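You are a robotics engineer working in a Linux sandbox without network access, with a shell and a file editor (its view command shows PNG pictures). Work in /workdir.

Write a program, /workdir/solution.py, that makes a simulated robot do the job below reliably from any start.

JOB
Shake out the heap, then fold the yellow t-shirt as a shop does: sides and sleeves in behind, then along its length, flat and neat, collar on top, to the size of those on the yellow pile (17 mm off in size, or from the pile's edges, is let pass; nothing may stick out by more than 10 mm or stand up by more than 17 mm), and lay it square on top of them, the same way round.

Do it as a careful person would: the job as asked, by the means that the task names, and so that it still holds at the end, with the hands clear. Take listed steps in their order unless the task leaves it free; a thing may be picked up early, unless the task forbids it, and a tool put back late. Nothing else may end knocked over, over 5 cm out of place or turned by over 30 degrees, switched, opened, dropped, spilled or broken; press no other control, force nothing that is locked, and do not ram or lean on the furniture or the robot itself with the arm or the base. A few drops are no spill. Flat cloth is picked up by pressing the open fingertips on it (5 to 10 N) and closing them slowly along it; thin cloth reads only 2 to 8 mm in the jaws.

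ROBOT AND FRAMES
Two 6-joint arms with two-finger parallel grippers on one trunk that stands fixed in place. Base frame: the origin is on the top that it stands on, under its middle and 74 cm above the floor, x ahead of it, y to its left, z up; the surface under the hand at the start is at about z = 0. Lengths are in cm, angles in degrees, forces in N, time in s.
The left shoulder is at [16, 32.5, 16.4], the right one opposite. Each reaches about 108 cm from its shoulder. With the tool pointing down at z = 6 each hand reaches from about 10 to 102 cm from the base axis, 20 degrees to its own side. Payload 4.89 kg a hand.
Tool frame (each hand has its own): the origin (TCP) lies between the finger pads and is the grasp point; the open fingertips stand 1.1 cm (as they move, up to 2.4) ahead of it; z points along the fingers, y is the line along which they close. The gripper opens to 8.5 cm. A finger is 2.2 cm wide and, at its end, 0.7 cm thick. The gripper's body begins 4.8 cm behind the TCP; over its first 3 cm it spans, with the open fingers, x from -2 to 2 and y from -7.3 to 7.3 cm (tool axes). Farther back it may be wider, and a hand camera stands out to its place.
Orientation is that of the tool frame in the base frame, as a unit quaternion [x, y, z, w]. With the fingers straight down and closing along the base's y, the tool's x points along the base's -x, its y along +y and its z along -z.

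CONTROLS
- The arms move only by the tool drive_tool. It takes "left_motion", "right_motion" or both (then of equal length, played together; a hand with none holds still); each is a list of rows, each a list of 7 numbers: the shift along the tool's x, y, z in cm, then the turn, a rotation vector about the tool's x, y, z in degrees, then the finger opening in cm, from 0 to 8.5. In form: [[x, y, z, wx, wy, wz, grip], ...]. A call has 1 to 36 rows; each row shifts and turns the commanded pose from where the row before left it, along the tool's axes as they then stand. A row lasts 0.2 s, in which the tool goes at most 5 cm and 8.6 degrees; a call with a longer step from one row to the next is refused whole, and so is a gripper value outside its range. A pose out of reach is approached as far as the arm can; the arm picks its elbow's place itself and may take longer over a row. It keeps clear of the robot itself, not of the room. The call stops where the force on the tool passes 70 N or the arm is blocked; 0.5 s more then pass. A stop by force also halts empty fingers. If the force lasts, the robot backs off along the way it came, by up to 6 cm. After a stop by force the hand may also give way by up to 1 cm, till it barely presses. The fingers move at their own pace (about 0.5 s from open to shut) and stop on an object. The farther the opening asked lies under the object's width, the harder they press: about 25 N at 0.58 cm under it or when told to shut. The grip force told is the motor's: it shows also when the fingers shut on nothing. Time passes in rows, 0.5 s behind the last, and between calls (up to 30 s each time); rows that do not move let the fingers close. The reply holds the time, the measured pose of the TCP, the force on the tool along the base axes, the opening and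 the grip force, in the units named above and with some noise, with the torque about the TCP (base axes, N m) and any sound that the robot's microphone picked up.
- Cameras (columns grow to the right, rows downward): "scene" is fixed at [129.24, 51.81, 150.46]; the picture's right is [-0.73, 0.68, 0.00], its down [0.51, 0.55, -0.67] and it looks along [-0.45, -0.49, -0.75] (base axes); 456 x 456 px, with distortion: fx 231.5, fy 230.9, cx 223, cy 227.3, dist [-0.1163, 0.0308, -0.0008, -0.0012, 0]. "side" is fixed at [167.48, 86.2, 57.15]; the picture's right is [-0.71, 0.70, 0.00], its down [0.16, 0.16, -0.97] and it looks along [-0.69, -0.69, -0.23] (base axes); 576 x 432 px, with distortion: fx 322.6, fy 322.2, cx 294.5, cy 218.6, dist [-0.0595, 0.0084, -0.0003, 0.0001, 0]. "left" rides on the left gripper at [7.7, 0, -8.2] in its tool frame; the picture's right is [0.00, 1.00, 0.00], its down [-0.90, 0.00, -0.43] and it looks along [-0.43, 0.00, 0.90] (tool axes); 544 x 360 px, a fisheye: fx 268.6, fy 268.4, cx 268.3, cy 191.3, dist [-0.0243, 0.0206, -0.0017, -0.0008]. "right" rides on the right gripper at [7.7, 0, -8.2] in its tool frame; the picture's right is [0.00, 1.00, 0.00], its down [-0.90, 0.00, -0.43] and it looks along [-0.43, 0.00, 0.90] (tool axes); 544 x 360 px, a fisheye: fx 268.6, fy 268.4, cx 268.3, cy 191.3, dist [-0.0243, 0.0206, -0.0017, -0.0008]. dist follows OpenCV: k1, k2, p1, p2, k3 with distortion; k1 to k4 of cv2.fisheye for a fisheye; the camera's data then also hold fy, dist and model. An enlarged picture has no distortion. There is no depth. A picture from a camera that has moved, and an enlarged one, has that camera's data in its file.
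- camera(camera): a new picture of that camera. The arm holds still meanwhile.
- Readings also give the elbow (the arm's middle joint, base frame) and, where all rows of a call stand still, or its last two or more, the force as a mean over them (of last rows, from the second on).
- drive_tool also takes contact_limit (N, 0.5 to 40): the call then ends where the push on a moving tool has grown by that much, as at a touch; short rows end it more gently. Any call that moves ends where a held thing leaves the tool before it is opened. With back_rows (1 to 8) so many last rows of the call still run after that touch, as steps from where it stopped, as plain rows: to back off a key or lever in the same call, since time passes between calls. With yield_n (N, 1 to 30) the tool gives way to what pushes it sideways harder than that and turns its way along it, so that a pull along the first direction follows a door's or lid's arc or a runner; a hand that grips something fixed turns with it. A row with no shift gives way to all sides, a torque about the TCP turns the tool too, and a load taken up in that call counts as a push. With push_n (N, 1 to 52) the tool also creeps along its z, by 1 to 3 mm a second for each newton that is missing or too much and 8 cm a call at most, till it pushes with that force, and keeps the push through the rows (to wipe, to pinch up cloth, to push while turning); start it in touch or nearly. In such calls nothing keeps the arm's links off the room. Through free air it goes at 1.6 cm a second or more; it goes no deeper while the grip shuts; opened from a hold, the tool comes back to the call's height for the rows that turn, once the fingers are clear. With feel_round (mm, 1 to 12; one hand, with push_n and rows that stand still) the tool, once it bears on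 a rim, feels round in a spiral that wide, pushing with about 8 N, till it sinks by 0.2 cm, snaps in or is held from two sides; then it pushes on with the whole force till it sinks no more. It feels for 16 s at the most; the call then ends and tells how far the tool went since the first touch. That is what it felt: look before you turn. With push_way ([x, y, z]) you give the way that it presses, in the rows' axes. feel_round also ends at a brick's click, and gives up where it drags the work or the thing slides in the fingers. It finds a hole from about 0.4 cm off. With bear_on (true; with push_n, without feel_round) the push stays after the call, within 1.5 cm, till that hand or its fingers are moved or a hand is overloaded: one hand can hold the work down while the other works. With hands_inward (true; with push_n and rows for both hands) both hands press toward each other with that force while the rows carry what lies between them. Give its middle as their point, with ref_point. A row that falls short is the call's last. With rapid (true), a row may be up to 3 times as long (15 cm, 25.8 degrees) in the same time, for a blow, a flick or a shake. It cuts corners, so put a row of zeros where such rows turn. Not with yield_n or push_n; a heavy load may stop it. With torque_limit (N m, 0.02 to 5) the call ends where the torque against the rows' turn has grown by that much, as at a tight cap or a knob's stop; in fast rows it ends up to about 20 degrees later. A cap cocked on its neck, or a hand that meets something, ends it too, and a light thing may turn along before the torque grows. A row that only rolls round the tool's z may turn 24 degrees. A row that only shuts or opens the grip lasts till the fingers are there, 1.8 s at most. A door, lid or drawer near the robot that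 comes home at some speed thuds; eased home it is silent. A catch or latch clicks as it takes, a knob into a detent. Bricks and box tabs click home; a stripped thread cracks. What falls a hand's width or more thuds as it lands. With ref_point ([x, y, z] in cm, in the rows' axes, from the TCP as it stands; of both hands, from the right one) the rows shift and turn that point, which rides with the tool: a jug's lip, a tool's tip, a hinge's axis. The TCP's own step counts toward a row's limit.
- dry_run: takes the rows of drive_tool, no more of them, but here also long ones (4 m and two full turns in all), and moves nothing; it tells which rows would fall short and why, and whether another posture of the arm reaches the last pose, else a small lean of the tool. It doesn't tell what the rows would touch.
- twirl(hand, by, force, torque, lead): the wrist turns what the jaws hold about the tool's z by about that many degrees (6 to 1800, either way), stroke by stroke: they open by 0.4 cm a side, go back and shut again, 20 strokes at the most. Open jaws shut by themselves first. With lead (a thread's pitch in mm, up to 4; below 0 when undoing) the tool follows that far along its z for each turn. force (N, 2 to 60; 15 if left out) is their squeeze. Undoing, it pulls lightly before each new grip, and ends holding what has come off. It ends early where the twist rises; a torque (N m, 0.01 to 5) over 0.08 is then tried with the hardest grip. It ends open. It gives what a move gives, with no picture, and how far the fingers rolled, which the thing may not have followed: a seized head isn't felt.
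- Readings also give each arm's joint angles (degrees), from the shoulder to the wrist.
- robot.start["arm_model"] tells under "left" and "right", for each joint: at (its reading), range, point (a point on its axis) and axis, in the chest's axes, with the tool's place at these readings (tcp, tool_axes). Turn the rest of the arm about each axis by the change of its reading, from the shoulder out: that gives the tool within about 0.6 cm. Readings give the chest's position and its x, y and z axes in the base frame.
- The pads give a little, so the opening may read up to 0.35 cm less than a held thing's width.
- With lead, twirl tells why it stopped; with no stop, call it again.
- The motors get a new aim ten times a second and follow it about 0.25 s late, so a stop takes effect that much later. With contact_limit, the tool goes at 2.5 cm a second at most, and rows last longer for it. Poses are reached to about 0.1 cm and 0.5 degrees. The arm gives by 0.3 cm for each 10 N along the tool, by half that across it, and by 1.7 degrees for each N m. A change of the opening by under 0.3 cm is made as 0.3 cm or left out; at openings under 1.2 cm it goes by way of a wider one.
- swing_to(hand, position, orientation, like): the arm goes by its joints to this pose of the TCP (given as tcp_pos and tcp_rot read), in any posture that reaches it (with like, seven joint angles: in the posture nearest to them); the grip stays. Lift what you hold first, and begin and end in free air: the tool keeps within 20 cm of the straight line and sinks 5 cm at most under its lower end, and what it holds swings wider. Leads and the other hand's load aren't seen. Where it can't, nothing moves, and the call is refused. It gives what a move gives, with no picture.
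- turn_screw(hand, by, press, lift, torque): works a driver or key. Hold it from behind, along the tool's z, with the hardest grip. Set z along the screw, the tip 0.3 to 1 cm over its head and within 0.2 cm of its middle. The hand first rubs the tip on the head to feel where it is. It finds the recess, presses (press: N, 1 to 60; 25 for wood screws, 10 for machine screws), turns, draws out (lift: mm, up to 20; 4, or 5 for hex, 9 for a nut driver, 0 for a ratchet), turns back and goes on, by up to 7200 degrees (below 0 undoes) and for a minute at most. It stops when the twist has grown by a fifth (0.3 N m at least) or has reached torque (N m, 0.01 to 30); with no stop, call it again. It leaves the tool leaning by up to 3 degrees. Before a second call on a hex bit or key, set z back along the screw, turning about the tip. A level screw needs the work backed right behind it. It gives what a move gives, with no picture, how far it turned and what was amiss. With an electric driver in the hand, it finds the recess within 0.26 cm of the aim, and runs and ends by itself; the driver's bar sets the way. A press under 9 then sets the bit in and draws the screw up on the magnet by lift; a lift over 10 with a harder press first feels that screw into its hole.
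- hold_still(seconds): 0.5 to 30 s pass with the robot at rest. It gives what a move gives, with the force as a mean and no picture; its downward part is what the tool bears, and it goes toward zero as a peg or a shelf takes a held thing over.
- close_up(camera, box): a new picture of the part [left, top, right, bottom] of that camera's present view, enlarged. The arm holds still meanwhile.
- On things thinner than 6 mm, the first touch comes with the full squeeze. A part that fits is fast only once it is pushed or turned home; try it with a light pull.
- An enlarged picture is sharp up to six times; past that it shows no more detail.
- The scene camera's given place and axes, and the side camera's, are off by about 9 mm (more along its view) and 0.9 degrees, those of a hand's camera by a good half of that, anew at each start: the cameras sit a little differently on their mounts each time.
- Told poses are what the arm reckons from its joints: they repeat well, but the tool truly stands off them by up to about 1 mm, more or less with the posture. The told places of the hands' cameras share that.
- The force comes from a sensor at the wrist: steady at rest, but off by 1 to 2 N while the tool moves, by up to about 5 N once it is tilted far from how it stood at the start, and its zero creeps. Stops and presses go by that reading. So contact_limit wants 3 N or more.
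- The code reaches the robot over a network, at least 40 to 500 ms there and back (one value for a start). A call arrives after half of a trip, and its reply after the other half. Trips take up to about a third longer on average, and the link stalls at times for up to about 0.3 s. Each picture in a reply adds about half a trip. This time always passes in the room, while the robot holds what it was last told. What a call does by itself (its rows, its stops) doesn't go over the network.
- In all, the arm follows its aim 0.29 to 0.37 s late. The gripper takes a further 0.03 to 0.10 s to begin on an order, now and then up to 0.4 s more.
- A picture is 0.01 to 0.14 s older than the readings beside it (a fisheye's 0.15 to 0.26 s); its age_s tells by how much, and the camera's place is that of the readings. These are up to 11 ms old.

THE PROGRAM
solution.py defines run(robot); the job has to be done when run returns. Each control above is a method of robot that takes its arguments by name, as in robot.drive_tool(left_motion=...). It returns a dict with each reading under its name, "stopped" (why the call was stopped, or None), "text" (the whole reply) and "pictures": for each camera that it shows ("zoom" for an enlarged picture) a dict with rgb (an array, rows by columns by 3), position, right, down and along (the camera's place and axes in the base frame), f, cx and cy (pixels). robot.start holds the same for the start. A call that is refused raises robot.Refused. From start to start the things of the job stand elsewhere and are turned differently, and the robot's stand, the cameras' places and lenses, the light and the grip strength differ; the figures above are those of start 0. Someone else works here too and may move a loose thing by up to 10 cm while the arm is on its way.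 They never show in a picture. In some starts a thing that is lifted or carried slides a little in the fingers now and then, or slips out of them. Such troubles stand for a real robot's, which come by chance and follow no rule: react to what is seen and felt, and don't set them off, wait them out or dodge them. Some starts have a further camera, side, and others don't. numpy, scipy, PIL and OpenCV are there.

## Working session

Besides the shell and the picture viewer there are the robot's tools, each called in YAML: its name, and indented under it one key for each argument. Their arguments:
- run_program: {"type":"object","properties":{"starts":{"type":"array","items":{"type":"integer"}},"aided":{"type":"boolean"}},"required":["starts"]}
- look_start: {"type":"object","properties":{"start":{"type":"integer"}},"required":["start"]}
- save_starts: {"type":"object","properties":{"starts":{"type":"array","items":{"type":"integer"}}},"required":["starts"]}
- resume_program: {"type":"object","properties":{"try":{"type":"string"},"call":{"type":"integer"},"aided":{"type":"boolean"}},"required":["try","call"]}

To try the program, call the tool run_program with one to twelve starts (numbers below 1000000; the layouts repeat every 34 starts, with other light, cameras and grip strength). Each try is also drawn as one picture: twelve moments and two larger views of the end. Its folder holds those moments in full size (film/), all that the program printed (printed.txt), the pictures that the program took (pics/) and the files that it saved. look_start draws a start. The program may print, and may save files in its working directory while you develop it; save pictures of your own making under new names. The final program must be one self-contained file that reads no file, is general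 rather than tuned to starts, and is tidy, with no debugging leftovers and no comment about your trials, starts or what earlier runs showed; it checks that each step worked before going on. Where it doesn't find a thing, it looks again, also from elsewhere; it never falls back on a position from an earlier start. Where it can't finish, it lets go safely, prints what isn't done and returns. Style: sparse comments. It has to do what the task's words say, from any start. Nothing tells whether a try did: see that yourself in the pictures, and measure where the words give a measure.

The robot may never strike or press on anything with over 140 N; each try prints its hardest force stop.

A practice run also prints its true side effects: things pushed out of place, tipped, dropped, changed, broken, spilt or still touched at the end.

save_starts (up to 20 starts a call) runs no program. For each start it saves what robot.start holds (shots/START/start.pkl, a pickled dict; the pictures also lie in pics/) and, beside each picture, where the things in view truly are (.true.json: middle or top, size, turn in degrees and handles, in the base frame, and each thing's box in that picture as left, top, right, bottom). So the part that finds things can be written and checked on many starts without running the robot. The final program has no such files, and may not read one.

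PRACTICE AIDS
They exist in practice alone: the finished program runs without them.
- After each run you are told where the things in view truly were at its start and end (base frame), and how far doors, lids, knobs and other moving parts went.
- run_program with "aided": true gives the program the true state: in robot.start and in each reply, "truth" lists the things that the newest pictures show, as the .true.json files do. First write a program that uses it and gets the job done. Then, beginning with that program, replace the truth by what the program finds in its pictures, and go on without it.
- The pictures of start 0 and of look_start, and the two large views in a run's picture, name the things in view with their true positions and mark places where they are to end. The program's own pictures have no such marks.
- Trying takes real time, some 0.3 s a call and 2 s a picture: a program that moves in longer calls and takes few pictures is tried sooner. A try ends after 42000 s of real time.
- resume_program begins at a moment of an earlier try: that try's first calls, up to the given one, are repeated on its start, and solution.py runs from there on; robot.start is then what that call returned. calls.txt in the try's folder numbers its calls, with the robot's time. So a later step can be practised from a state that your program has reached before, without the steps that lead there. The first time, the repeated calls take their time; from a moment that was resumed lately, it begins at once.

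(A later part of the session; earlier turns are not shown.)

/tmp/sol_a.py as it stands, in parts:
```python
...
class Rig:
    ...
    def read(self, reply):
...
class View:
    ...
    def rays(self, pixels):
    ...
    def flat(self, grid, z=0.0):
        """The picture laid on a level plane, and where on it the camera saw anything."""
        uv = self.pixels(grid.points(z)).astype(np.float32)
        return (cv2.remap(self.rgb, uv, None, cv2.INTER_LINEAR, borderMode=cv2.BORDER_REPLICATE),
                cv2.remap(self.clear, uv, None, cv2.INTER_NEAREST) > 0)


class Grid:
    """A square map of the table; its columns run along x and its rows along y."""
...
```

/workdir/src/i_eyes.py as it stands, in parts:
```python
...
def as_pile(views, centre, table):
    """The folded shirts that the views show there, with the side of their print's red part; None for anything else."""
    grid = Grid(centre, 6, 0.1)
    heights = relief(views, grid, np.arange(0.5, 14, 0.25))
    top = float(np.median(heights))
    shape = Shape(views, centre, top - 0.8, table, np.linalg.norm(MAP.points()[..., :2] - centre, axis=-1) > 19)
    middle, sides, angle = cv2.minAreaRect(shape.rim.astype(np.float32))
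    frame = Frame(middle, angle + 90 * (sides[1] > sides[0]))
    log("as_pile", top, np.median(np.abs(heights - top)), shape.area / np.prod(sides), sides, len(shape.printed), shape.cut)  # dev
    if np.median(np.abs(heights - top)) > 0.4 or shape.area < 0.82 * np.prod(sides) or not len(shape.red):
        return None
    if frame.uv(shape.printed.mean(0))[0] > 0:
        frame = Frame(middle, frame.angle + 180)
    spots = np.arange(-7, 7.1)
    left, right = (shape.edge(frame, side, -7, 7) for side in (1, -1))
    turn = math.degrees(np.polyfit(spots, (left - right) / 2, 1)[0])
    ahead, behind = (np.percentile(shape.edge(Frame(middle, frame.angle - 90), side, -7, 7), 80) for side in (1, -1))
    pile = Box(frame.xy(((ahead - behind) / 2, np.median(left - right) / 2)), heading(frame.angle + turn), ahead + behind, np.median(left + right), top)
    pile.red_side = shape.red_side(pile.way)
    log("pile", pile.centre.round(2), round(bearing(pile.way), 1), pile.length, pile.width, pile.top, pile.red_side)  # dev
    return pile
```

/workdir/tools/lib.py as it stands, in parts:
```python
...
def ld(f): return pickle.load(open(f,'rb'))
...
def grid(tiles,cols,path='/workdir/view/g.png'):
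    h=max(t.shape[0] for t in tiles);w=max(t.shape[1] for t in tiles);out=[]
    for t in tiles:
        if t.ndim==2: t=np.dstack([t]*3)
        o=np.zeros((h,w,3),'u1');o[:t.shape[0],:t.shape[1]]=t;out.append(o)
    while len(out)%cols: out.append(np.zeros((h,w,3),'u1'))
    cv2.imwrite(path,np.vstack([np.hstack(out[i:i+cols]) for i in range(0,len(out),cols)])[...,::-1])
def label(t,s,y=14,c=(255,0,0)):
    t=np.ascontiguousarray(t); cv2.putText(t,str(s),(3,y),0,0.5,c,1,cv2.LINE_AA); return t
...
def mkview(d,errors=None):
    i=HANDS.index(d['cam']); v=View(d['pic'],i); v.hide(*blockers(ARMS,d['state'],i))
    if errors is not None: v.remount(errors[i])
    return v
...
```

View /workdir/runs/012_start10/film.png

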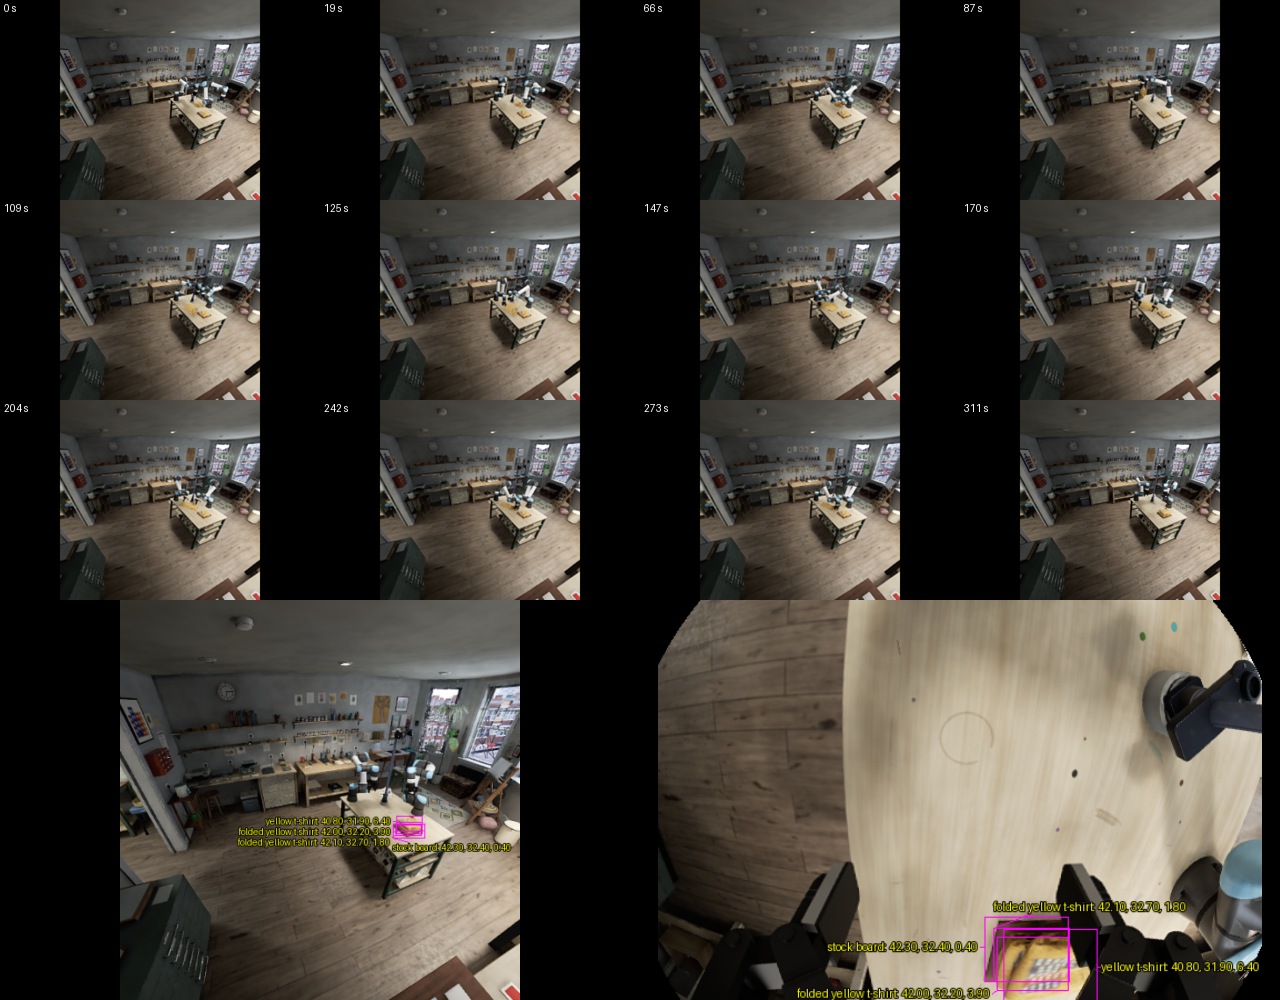

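```bash
cd /workdir; cat > tools/seq.py <<'E'
"""seq.py RUN starts... : top views of each look"""
exec(open('/workdir/tools/lib.py').read())
run=sys.argv[1]; tags=os.environ.get('TAGS','shirt,final').split(','); px=int(os.environ.get('PX',250)); rows=[]
for s in sys.argv[2:]:
    F=[f for f in sorted(glob.glob(f'runs/{run}_start{s}/k*.pkl')) if f.split('_')[-1][:-4] in tags]; tiles=[]; last=None
    for f in F:
        d=ld(f); n=int(os.path.basename(f)[1:4]); tag=f.split('_')[-1][:-4]
        if last==(n-1,tag) and not os.environ.get('ALL'): last=None; continue
        last=(n,tag); v=mkview(d,d['errors']); z=7 if tag=='final' else 5 if tag=='pile' else .5; half=18 if z>1 else 31
        r=v.rays(np.array(v.rgb.shape[1::-1])/2); c=v.place+r*(z-v.place[2])/r[2]
        im,seen=v.flat(Grid(c,half,2*half/px),z); im[~seen]//=2
        tiles.append(label(im,f'{s} k{n}'))
    rows.append(tiles[int(os.environ.get('SKIP',0)):])
n=min(max(map(len,rows)),int(os.environ.get('COLS',8))); T=[]
for r in rows: T+=r+[np.zeros((px,px,3),'u1')]*(-len(r)%n)
grid(T,n)
E
SKIP=1 python3 tools/seq.py 012 9 3 6 7 10 11 14 1; for s in 0 1 4 8 3 6; do echo "=== $s"; grep -v "survey" runs/012_start$s/log.txt | sed 's/np.float64//g; s/np.float32//g' | tail -n 12| cut -c1-250; done
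```

```text
=== 0
as_pile 4.649676360189915 0.13513869047164917 0.937640057844609 (18.546833038330078, 22.205541610717773) 4268 0.0
pile [33.34 38.47] 129.8 22.166137024375285 18.180960561282983 4.649676360189915 -2.6919524656078693
layout {1: (43.21817378017073), -1: (24.51527430402036)} {1: [([25.0, 16.0], 90, (17.1)), ([30.0, 21.0], 90, (19.6)), ([20.0, -21.0], -105, (24.7))], -1: [([16.0, 5.0], 180, (24.7)), ([23.0, 16.0], 105, (26.2)), ([30.0, 21.0], 105, (27.4)), ([23.0, -
    11 shirt [[6.6, 23.7, 0.1], [12.4, 19.3, 0.1], [9.1, 8.0, 0.1], [14.1, 27.8, 0.1]] [16.9, 11.0, 0.5] 0.21 11.1 real=381
    12 shirt [[6.6, 23.7, 0.1], [12.4, 19.3, 0.1], [9.1, 8.0, 0.1], [14.1, 27.8, 0.1]] [16.9, 11.0, 0.5] 0.21 11.1 real=390
shape [12.2 17.9] area 289 cut 0.0 red 0
hem [46.7 17.5] 172.4 miss 1.46 top 25.9 reach 16.3 -8.2 armpits [0. 0.] face 1 0.0
plan tips 18.8 (180, 90) lay [40. 20.] 75 1 pinch [[[8.4, 7.3, 2.4, 255.3, 2.5, 9.7, 0.0], [14.8, 28.5, 2.4, 345.3, 33.9, -8.9, 0.0]]]
press [2.8 3.6] t=80.1 real=488 l:[8.49, 7.22, 2.79] F[-0.5, 0.2, 3.5] w3.05 r:[14.87, 28.51, 2.99] F[-0.9, 2.8, 6.2] w2.97 
press [5.3 5.5] t=81.3 real=530 l:[8.49, 7.2, 2.75] F[-0.9, 0.7, 6.0] w3.08 r:[14.88, 28.54, 2.96] F[-1.7, 2.6, 8.1] w3.0 
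pinched t=84.6 real=663 l:[8.5, 7.14, 2.74] F[1.3, -0.1, 6.2] w0.28 r:[14.93, 28.48, 2.91] F[-0.3, 1.3, 7.1] w0.0 
TROUBLE no free way for the arms
=== 1
hem [35.5 27.1] 253.2 miss 0.14 top 9.7 reach 24.1 -23.6 armpits [17.3 16.6] face -1 -6.725379146621094
plan hem 22.3 (0, 0) lay [ 27. -19.] -90 1 pinch [[[11.3, -6.4, 2.4, -17.3, 28.6, -8.9, 0.0], [37.9, -14.7, 2.5, 162.7, 19.1, -5.9, 0.0]]]
press [0.3 0.4] t=124.2 real=1301 l:[11.3, -6.43, 2.84] F[0.0, 0.6, 0.9] w3.52 r:[38.0, -14.6, 2.81] F[-0.6, 0.1, 0.6] w3.52 
press [5.  5.9] t=125.2 real=1319 l:[11.29, -6.47, 2.7] F[-0.5, 0.6, 5.6] w3.52 r:[38.02, -14.61, 2.69] F[-2.2, -0.2, 6.1] w3.56 
pinched t=127.9 real=1386 l:[11.41, -6.48, 2.78] F[-0.4, 1.5, 7.0] w0.33 r:[38.08, -14.56, 2.79] F[-1.0, 2.2, 9.0] w0.35 
moved t=134.9 real=1605 l:[40.99, 26.21, 46.23] F[0.6, 0.3, -0.5] w0.29 r:[14.61, 26.47, 46.04] F[-0.9, 0.1, -0.7] w0.33 
stretched t=137.1 real=1658 l:[43.43, 26.19, 46.26] F[-3.0, 0.2, -0.3] w0.29 r:[12.03, 26.28, 46.24] F[1.9, 0.7, -0.7] w0.35 stopped in row 1 (right hand): the force on the tool changed by as much as was asked; the commanded pose now lies on the row'
gap 30.7
moved t=143.4 real=1796 l:[44.08, -19.03, 3.39] F[-2.5, 0.7, 2.3] w0.29 r:[12.38, -18.39, 3.6] F[3.1, 0.8, 1.2] w0.33 
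released t=145.6 real=1833 l:[44.01, -21.34, 9.23] F[-0.3, 0.2, 0.0] w2.97 r:[12.27, -20.89, 9.36] F[0.3, -0.9, 0.7] w3.04 
    15 shirt [[44.8, -18.0, 0.8], [13.7, -20.3, 1.7], [4.5, 9.9, 0.5], [41.1, 10.2, 0.6]] [26.1, 19.2, 0.2] 0.88 2.6 real=1844
TROUBLE no free way for the arms
=== 4
press [0.5 7.4] t=87.7 real=552 l:[15.16, 27.97, 2.85] F[1.2, -0.6, -0.2] w3.12 r:[9.65, 7.15, 2.87] F[-1.0, -1.2, 7.5] w2.93 
press [4.  7.1] t=88.9 real=592 l:[15.2, 27.96, 2.64] F[0.9, -0.1, 3.3] w3.17 r:[9.65, 7.15, 2.87] F[-0.9, -1.1, 7.2] w2.93 
press [7.  7.5] t=90.2 real=638 l:[15.23, 27.94, 2.62] F[-0.2, 0.6, 6.3] w3.17 r:[9.65, 7.15, 2.87] F[-0.8, -1.1, 7.6] w2.93 
pinched t=93.9 real=802 l:[15.26, 27.95, 2.72] F[1.8, -1.1, 1.7] w0.29 r:[9.62, 7.26, 2.92] F[-0.9, 1.2, 7.5] w0.19 
moved t=100.2 real=1053 l:[43.53, -21.88, 45.54] F[-0.7, 0.7, -0.4] w0.24 r:[21.28, -22.68, 46.13] F[-0.1, 1.4, 0.9] w0.19 
stretched t=107.3 real=1219 l:[57.76, -21.66, 46.27] F[-3.9, 0.2, 0.2] w0.24 r:[6.71, -22.25, 46.3] F[2.4, 0.5, 0.4] w0.19 stopped in row 4 (right hand): the force on the tool changed by as much as was asked; the commanded pose now lies on the row's 
gap 50.1
moved t=108.5 real=1246 l:[55.84, -21.67, 46.18] F[-1.4, 0.3, 0.3] w0.24 r:[8.78, -22.35, 46.24] F[0.2, 0.1, 0.8] w0.19 
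shaken t=111.8 real=1320 l:[55.86, -21.75, 46.2] F[-2.1, 0.1, 0.0] w0.24 r:[8.88, -22.34, 46.28] F[0.5, 0.0, 0.5] w0.19 
moved t=118.9 real=1539 l:[56.41, 22.46, 3.35] F[0.6, -1.2, -1.0] w0.24 r:[10.18, 22.92, 3.35] F[-0.4, -1.0, -0.8] w0.19 
released t=122.2 real=1616 l:[56.01, 24.32, 9.02] F[0.6, -1.2, -1.4] w3.0 r:[10.62, 24.73, 8.85] F[-1.9, 0.0, -1.9] w3.0 
TROUBLE an arm did not get through
=== 8
plan tips 22.0 (90, 150) lay [33. 18.] 75 -1 pinch [[[15.8, 28.4, 2.2, -14.2, 43.6, -11.0, 0.0], [9.2, 7.3, 2.4, 225.8, 3.5, 3.6, 0.0]]]
press [0.6 2.6] t=80.7 real=479 l:[15.84, 28.44, 2.66] F[-0.6, 0.8, 0.1] w3.16 r:[9.22, 7.36, 2.7] F[0.2, -1.3, 3.1] w3.04 
press [9.3 4.6] t=81.7 real=497 l:[15.85, 28.43, 2.61] F[-1.3, 1.4, 8.8] w3.16 r:[9.23, 7.38, 2.67] F[0.0, -2.0, 5.1] w3.04 
pinched t=89.5 real=833 l:[15.9, 28.41, 2.67] F[-0.9, -1.2, 11.4] w0.24 r:[9.23, 7.45, 2.75] F[-1.5, -1.6, 7.8] w0.6 
moved t=95.2 real=1076 l:[30.09, -28.57, 45.93] F[-0.2, 1.0, 0.0] w0.24 r:[10.08, -23.61, 46.21] F[-1.4, 0.9, -0.4] w0.28 
stretched t=102.3 real=1280 l:[44.64, -32.02, 46.05] F[-3.4, 1.8, 0.6] w0.24 r:[-4.32, -20.15, 46.24] F[2.9, 0.2, -0.4] w0.28 stopped in row 4 (left hand): the force on the tool changed by as much as was asked; the commanded pose now lies on the row'
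gap 49.2
moved t=103.3 real=1313 l:[43.2, -31.82, 45.87] F[-0.8, 0.9, 0.1] w0.24 r:[-2.85, -20.46, 46.32] F[0.5, 0.0, -0.1] w0.28 
shaken t=105.5 real=1369 l:[43.08, -31.82, 45.95] F[-0.7, 0.6, 0.5] w0.24 r:[-2.81, -20.53, 46.31] F[0.3, -0.1, -0.6] w0.28 
moved t=111.5 real=1566 l:[55.61, 10.92, 3.35] F[-1.2, -0.3, 0.0] w0.24 r:[9.9, 23.09, 3.44] F[0.2, -0.9, -0.4] w0.28 
released t=113.9 real=1617 l:[56.26, 13.22, 9.38] F[-0.4, -1.0, -0.6] w3.04 r:[10.85, 25.17, 8.07] F[-1.0, -0.6, -1.4] w3.0 
TROUBLE an arm did not get through
=== 3
as_pile 4.459240006282926 0.09093362838029861 0.9412081480111437 (18.693397521972656, 22.520830154418945) 4347 0.0
pile [34.49 43.82] 123.8 22.52082601367423 18.416046782626196 4.459240006282926 -1.674210041562894
stack 42.2 [[2.6, 7.1], [2.6, -7.1]] 29.6 [[[38.5, -15.5, 2.7, -1.2, 40.0, -0.9, 0.0], [23.2, -15.2, 2.8, 178.8, -10.0, 0.2, 0.0]]] [[36.0, 55.5, 8.5, 33.8, 20.7, 32.0, 0.0], [25.5, 46.2, 8.2, 213.8, 25.0, -19.3, 0.0]]
press [-0.3  0.1] t=268.0 real=3933 l:[38.49, -15.45, 3.22] F[-0.1, -1.3, -0.4] w3.43 r:[23.25, -15.13, 3.13] F[0.6, -0.4, -0.2] w3.41 
press [1.6 2.1] t=269.2 real=3986 l:[38.51, -15.46, 2.94] F[-0.7, -0.8, 1.5] w3.48 r:[23.22, -15.14, 2.88] F[0.2, -0.3, 1.8] w3.41 
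press [4.  4.4] t=270.4 real=4051 l:[38.52, -15.47, 2.87] F[-0.5, -1.1, 3.9] w3.48 r:[23.23, -15.14, 2.83] F[0.1, -1.0, 4.1] w3.41 
press [5.3 4.7] t=271.6 real=4095 l:[38.53, -15.47, 2.85] F[-1.1, -0.9, 5.2] w3.48 r:[23.23, -15.14, 2.83] F[-0.1, -0.7, 4.4] w3.41 
pinched t=279.7 real=4462 l:[38.64, -15.51, 2.88] F[0.0, -0.7, 7.5] w0.29 r:[23.27, -15.09, 2.91] F[0.2, 1.8, 7.0] w0.79 
moved t=286.9 real=4761 l:[36.97, 52.92, 48.89] F[-1.9, -0.3, 0.4] w0.24 r:[26.41, 43.39, 47.76] F[-0.1, -1.8, 0.0] w0.19 
moved t=293.8 real=4930 l:[36.03, 55.62, 8.65] F[-2.0, -1.7, 7.6] w0.29 r:[25.51, 46.25, 8.37] F[0.2, -2.2, 2.7] w0.19 
released t=297.3 real=5026 l:[34.76, 57.96, 13.88] F[-2.7, -0.1, 1.1] w1.56 r:[24.24, 48.38, 13.11] F[0.4, -1.0, 0.6] w1.56 
TROUBLE no free way for the arms
=== 6
    21 pile [[27.0, 24.8, 1.6], [30.7, 25.5, 1.5], [25.2, -8.2, 2.8], [33.3, -6.0, 1.6]] [31.0, -16.7, 0.2] 0.5 4.6 real=2834
    22 pile [[27.0, 24.8, 1.6], [30.7, 25.5, 1.5], [25.2, -8.2, 2.8], [33.3, -6.0, 1.6]] [31.0, -16.7, 0.2] 0.5 4.6 real=2844
as_pile 5.131139136850834 0.1130607733502984 0.7180864605490489 (25.059175491333008, 27.31255531311035) 6990 0.0
stack 43.7 [[2.6, 6.7], [2.6, -6.7]] 31.5 [[[37.3, -15.2, 2.7, 2.2, 40.0, 1.5, 0.0], [22.9, -15.7, 2.8, 182.2, -10.0, -0.4, 0.0]]] [[36.3, 54.7, 9.5, 31.6, 19.3, 35.4, 0.0], [26.2, 46.1, 9.3, 211.6, 24.2, -20.3, 0.0]]
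press [0.2 0.1] t=229.7 real=2941 l:[37.33, -15.13, 3.2] F[1.4, 1.7, 2.4] w3.48 r:[22.92, -15.67, 3.15] F[0.2, 0.7, 0.8] w3.43 
press [0.2 1.3] t=230.6 real=2970 l:[37.33, -15.15, 2.89] F[1.5, 1.1, 2.4] w3.48 r:[23.02, -15.66, 2.89] F[-0.5, 0.7, 2.0] w3.43 
press [4.8 5.9] t=231.5 real=3005 l:[37.38, -15.16, 2.79] F[1.4, 1.2, 7.0] w3.48 r:[23.03, -15.6, 2.8] F[-1.3, 0.4, 6.6] w3.48 
pinched t=239.0 real=3331 l:[37.4, -15.19, 2.87] F[1.6, 2.1, 6.4] w0.21 r:[23.02, -15.52, 2.91] F[-0.4, 3.3, 11.7] w0.65 
moved t=246.1 real=3637 l:[35.66, 54.4, 51.71] F[0.2, -0.1, 0.4] w0.21 r:[25.6, 45.57, 50.27] F[1.1, -1.5, 1.6] w0.21 
moved t=252.5 real=3876 l:[36.22, 54.68, 9.46] F[0.4, -0.7, 0.1] w0.21 r:[26.28, 46.26, 9.33] F[2.8, -1.0, 0.8] w0.21 
released t=256.6 real=4078 l:[35.14, 57.1, 14.9] F[0.5, -0.6, -0.4] w1.64 r:[24.82, 48.42, 14.37] F[2.2, -1.3, 0.4] w1.48 
TROUBLE no free way for the arms
```

View /workdir/view/g.png

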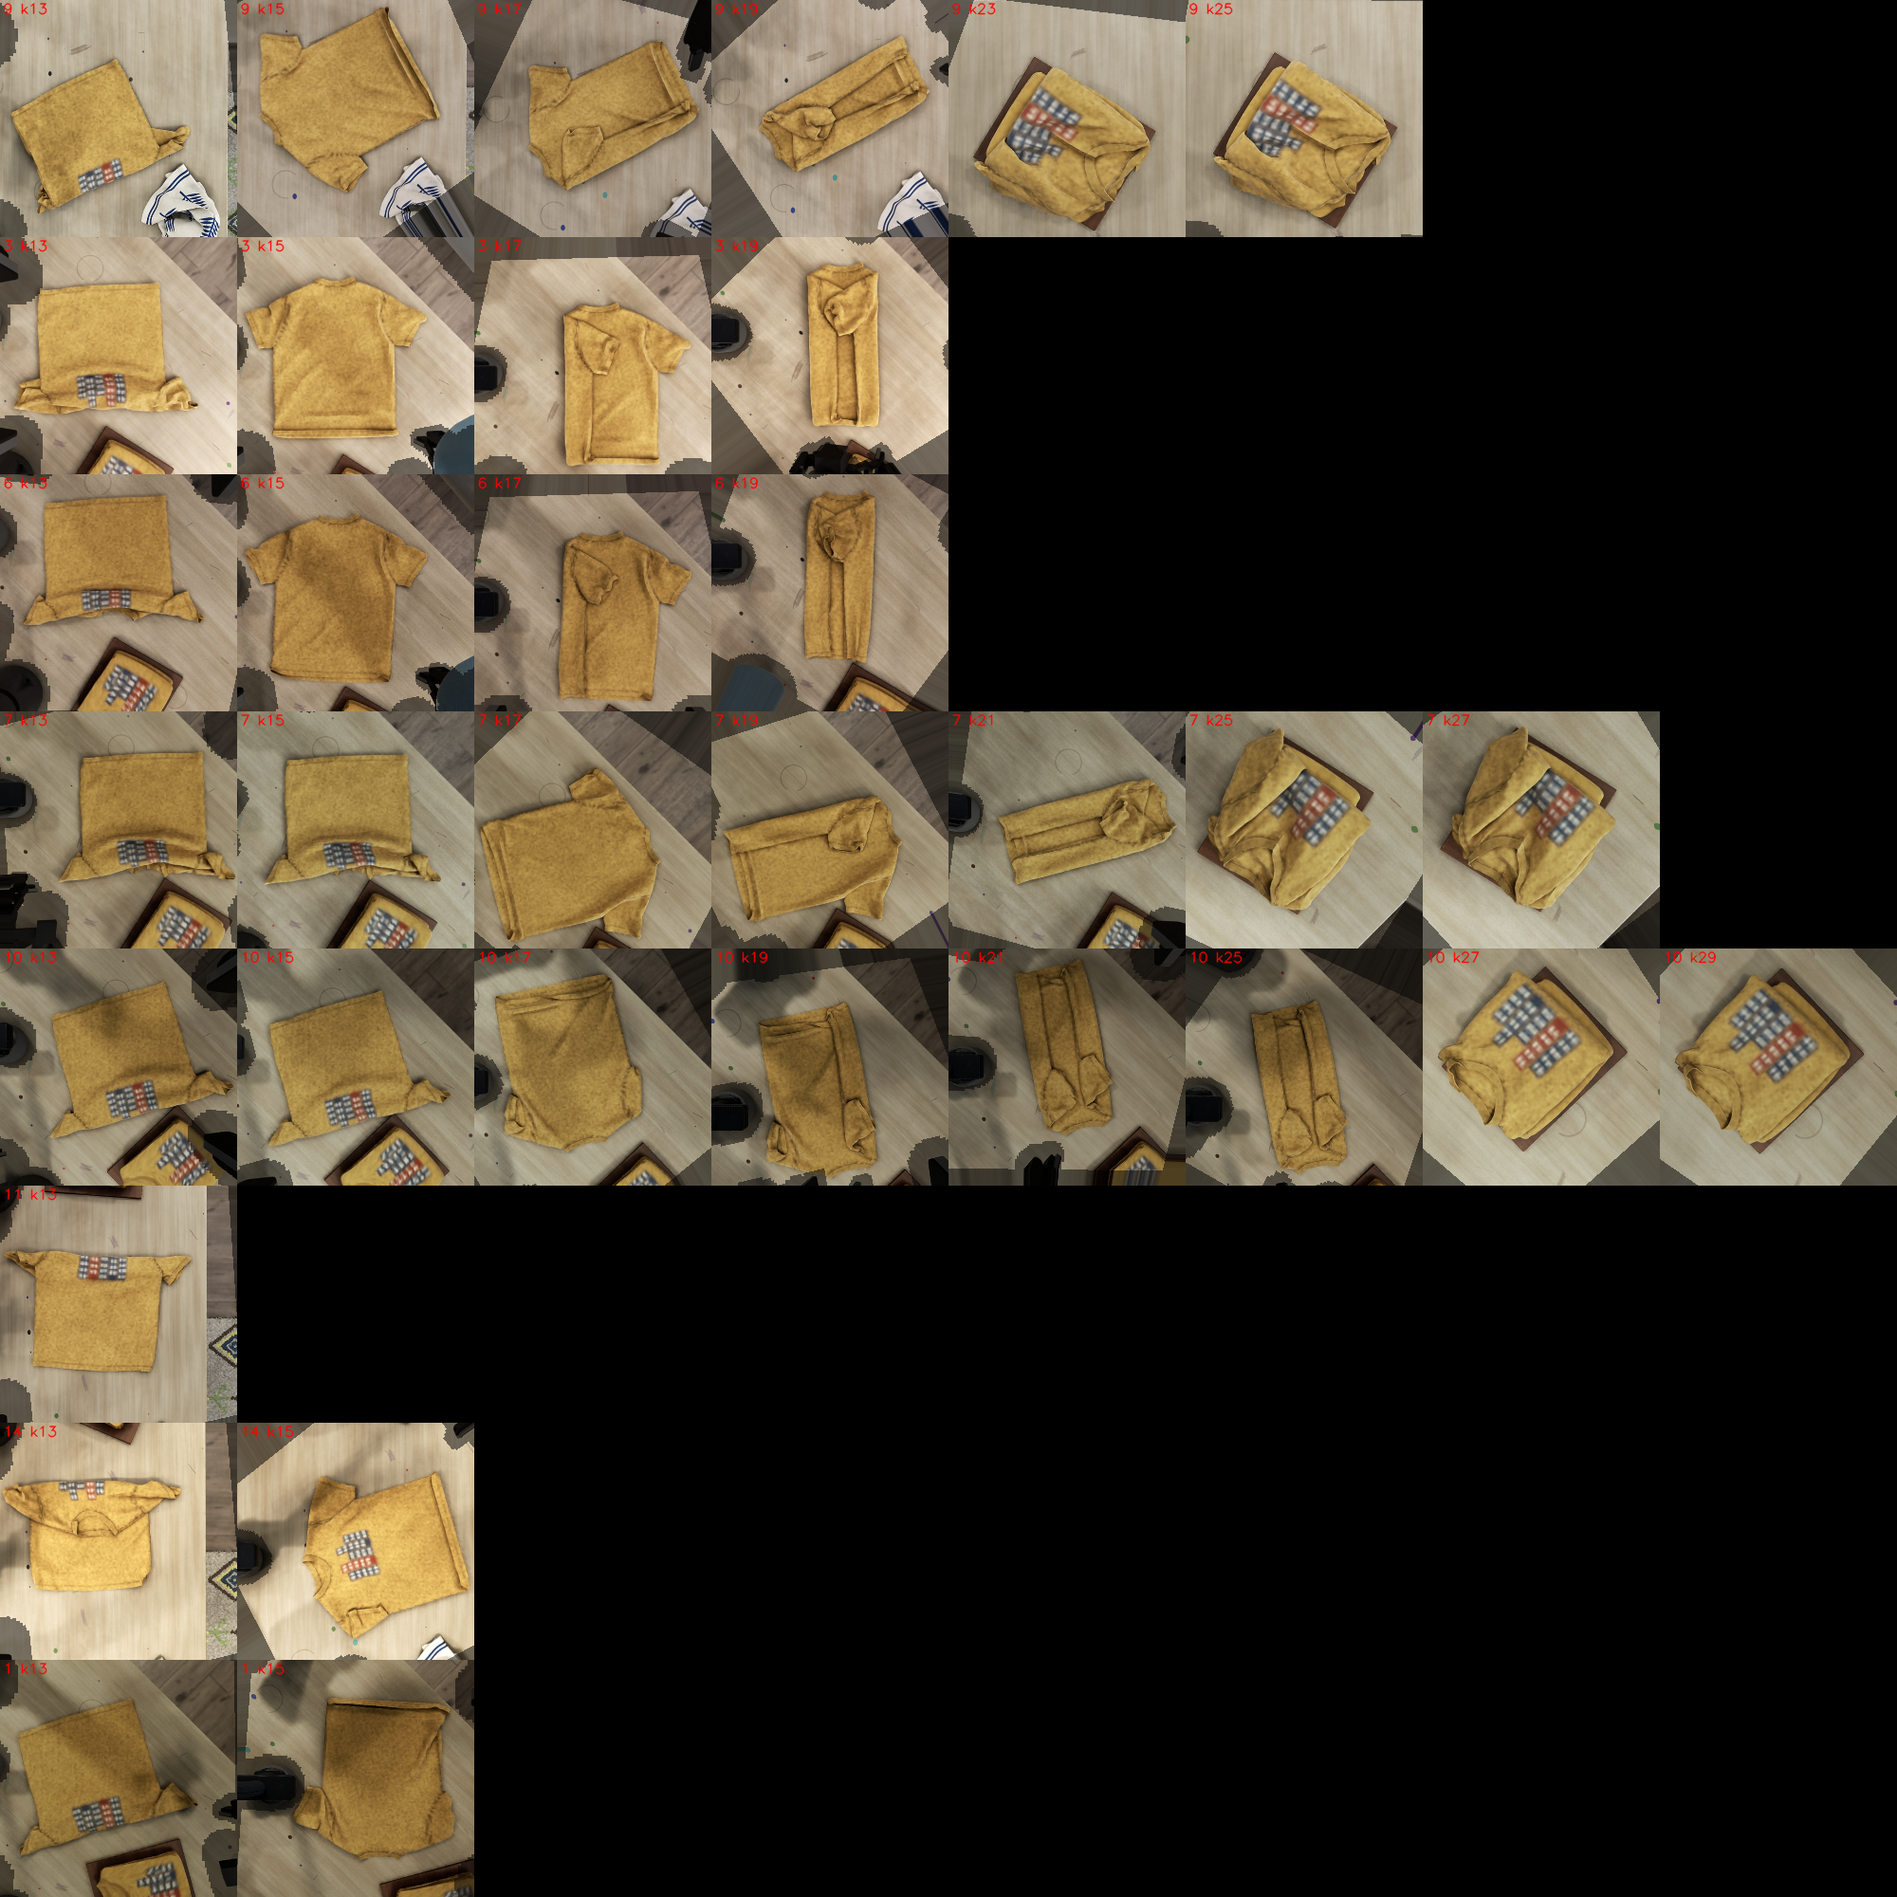

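```bash
cd /workdir; ls runs/009_start2 runs/008_start2; cut -c1-200 runs/009_start2/log.txt; cat > /tmp/p2.py <<'E'
exec(open('/workdir/tools/lib.py').read())
T=[]
for r in ('009','010'):
  for f in sorted(glob.glob(f'runs/{r}_start2/k*.pkl')):
    d=ld(f); im=d['pic']['rgb']; k=380/max(im.shape[:2]); T.append(label(cv2.resize(im,None,fx=k,fy=k,interpolation=cv2.INTER_AREA),r+os.path.basename(f)))
grid(T,5)
E
python3 /tmp/p2.py
```

```text
runs/008_start2:
calls.txt
film
film.png
k001_Lmid.pkl
k002_Ll.pkl
k003_Lr.pkl
k004_fold1.pkl
k005_Rmid.pkl
k006_Rl.pkl
k007_Rr.pkl
k008_fold2.pkl
k009_fold2s.pkl
log.txt
pics
printed.txt
solution.py

runs/009_start2:
calls.txt
film
film.png
k001_hemmid.pkl
k002_fold3.pkl
k003_fold3s.pkl
k004_hang3.pkl
k005_hang4.pkl
k006_laid.pkl
k007_final.pkl
k008_finals.pkl
log.txt
pics
printed.txt
solution.py
above t=118.6 real=802 l:[59.78, 3.78, 12.57] F[-0.4, 0.2, -0.3] w4.05 r:[59.33, -12.79, 12.53] F[-0.7, -0.2, -0.4] w4.05 
pinched t=129.1 real=1042 l:[60.06, 3.3, 2.98] F[-1.8, -0.1, 7.2] w0.21 r:[59.4, -12.44, 3.0] F[-2.3, 2.0, 7.1] w0.8 
clock: 129.1
left_tcp_pos: [60.06, 3.3, 2.98]
left_tcp_rot: [0.714, 0.688, -0.092, 0.09]
left_wrist_force: [-1.8, -0.1, 7.2]
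left_torque: [0.12, 0.03, 0.03]
left_width: 0.21
left_finger_force: 39.4
left_joint angles: [18.7, 32.8, 0.0, 99.8, 137.0, 75.8, -73.0]
left_elbow: [27.59, 34.0, 52.1]
right_t
room [13.2 13.1 12.9 12.6 12.3 12.   8.9  5.8  3.5]
half t=132.9 real=1129 l:[39.89, 4.82, 17.32] F[0.2, -0.5, 0.1] w0.21 r:[39.18, -12.06, 17.26] F[-0.4, 0.7, 0.1] w0.44 
    hemmid [[40.0, 4.0, 16.8], [39.8, -10.5, 16.5], [35.2, -8.3, 3.1], [34.3, -0.4, 1.2]] [21.1, -2.8, 0.3] 0.33 17.8
over t=136.2 real=1214 l:[27.16, 5.03, 5.23] F[-0.2, -1.0, 1.6] w0.21 r:[26.53, -11.66, 5.24] F[0.2, -0.1, 0.8] w0.44 
released t=138.2 real=1254 l:[24.16, 5.19, 9.24] F[-0.4, -0.9, -0.1] w2.53 r:[23.53, -11.56, 9.38] F[-0.9, 0.0, 0.0] w2.53 
view t=142.1 real=1275 l:[35.09, -3.47, 45.96] F[-1.1, 0.0, -0.7] w8.51 r:[39.96, -42.13, 29.83] F[-0.7, -0.1, -0.4] w8.51 
    fold3 [[23.4, 4.1, 2.0], [23.3, -10.4, 4.3], [34.7, -8.1, 2.0], [34.3, -0.6, 1.0]] [21.2, -2.8, 0.3] 0.29 5.0
    fold3s [[23.4, 4.1, 2.0], [23.3, -10.4, 4.3], [34.7, -8.1, 2.0], [34.3, -0.6, 1.0]] [21.2, -2.8, 0.3] 0.29 5.0
above t=146.4 real=1288 l:[40.72, 4.13, 13.55] F[0.0, 0.3, -0.3] w5.0 r:[40.12, -11.79, 13.53] F[-0.3, 0.1, -0.2] w5.0 
pinched t=158.1 real=1623 l:[40.7, 3.73, 3.35] F[0.1, 0.0, 7.1] w0.65 r:[40.2, -11.49, 3.36] F[0.5, 1.7, 5.8] w0.72 
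clock: 158.1
left_tcp_pos: [40.7, 3.73, 3.35]
left_tcp_rot: [0.715, 0.687, -0.094, 0.093]
left_wrist_force: [0.1, 0.0, 7.1]
left_torque: [0.04, -0.01, 0.03]
left_width: 0.65
left_finger_force: 21.6
left_joint angles: [26.0, 16.6, 0.0, 127.0, 149.9, 76.2, -65.5]
left_elbow: [16.61, 36.02, 57.09]
righ
lifted t=161.3 real=1707 l:[30.21, 4.58, 32.15] F[-0.7, -0.6, -1.2] w0.61 r:[29.65, -11.47, 32.2] F[0.3, 2.3, -1.4] w0.72 
    hang3 [[25.9, 6.1, 14.4], [24.4, -10.6, 14.4], [28.7, -7.5, 24.8], [29.6, -1.0, 22.4]] [30.3, -5.1, 9.0] 0.1 32.1
room [12.6 12.6 12.6 12.7 12.7 12.7 12.7 12.7 12.5 12.2 11.8  9.6  6.4  3.7]
over pile t=164.1 real=1766 l:[54.54, 3.13, 27.37] F[-0.1, -2.0, -1.1] w0.61 r:[54.51, -13.02, 27.24] F[-0.6, 2.3, -0.1] w0.72 
    hang4 [[50.2, 4.6, 9.6], [49.0, -12.2, 9.4], [53.3, -9.0, 19.8], [53.9, -2.5, 17.4]] [53.9, -6.4, 4.1] 0.1 27.1
laid t=168.5 real=1898 l:[31.07, 3.1, 4.25] F[0.3, -2.2, 2.5] w0.51 r:[31.06, -13.05, 4.3] F[-0.1, 1.4, 1.6] w0.68 
    laid [[39.7, 4.7, 0.2], [37.1, -12.7, 0.2], [34.1, -8.5, 1.0], [37.5, -2.3, 2.3]] [48.6, -7.4, 0.2] 0.27 5.2
released t=171.0 real=1966 l:[28.09, 3.15, 10.25] F[-1.2, -0.8, 0.2] w4.05 r:[27.96, -13.13, 10.32] F[-0.6, -0.1, 0.5] w4.01 
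view t=174.8 real=1980 l:[45.97, -5.17, 45.96] F[-1.0, 0.1, -0.1] w8.51 r:[39.99, -42.03, 30.1] F[0.1, 0.7, 0.3] w8.51 
    final [[39.7, 4.7, 0.2], [37.1, -12.7, 0.2], [34.3, -8.5, 1.4], [37.7, -2.4, 2.3]] [49.0, -7.1, 0.2] 0.28 5.5
    finals [[39.7, 4.7, 0.2], [37.1, -12.7, 0.2], [34.3, -8.5, 1.4], [37.7, -2.4, 2.3]] [49.0, -7.1, 0.2] 0.28 5.5
```

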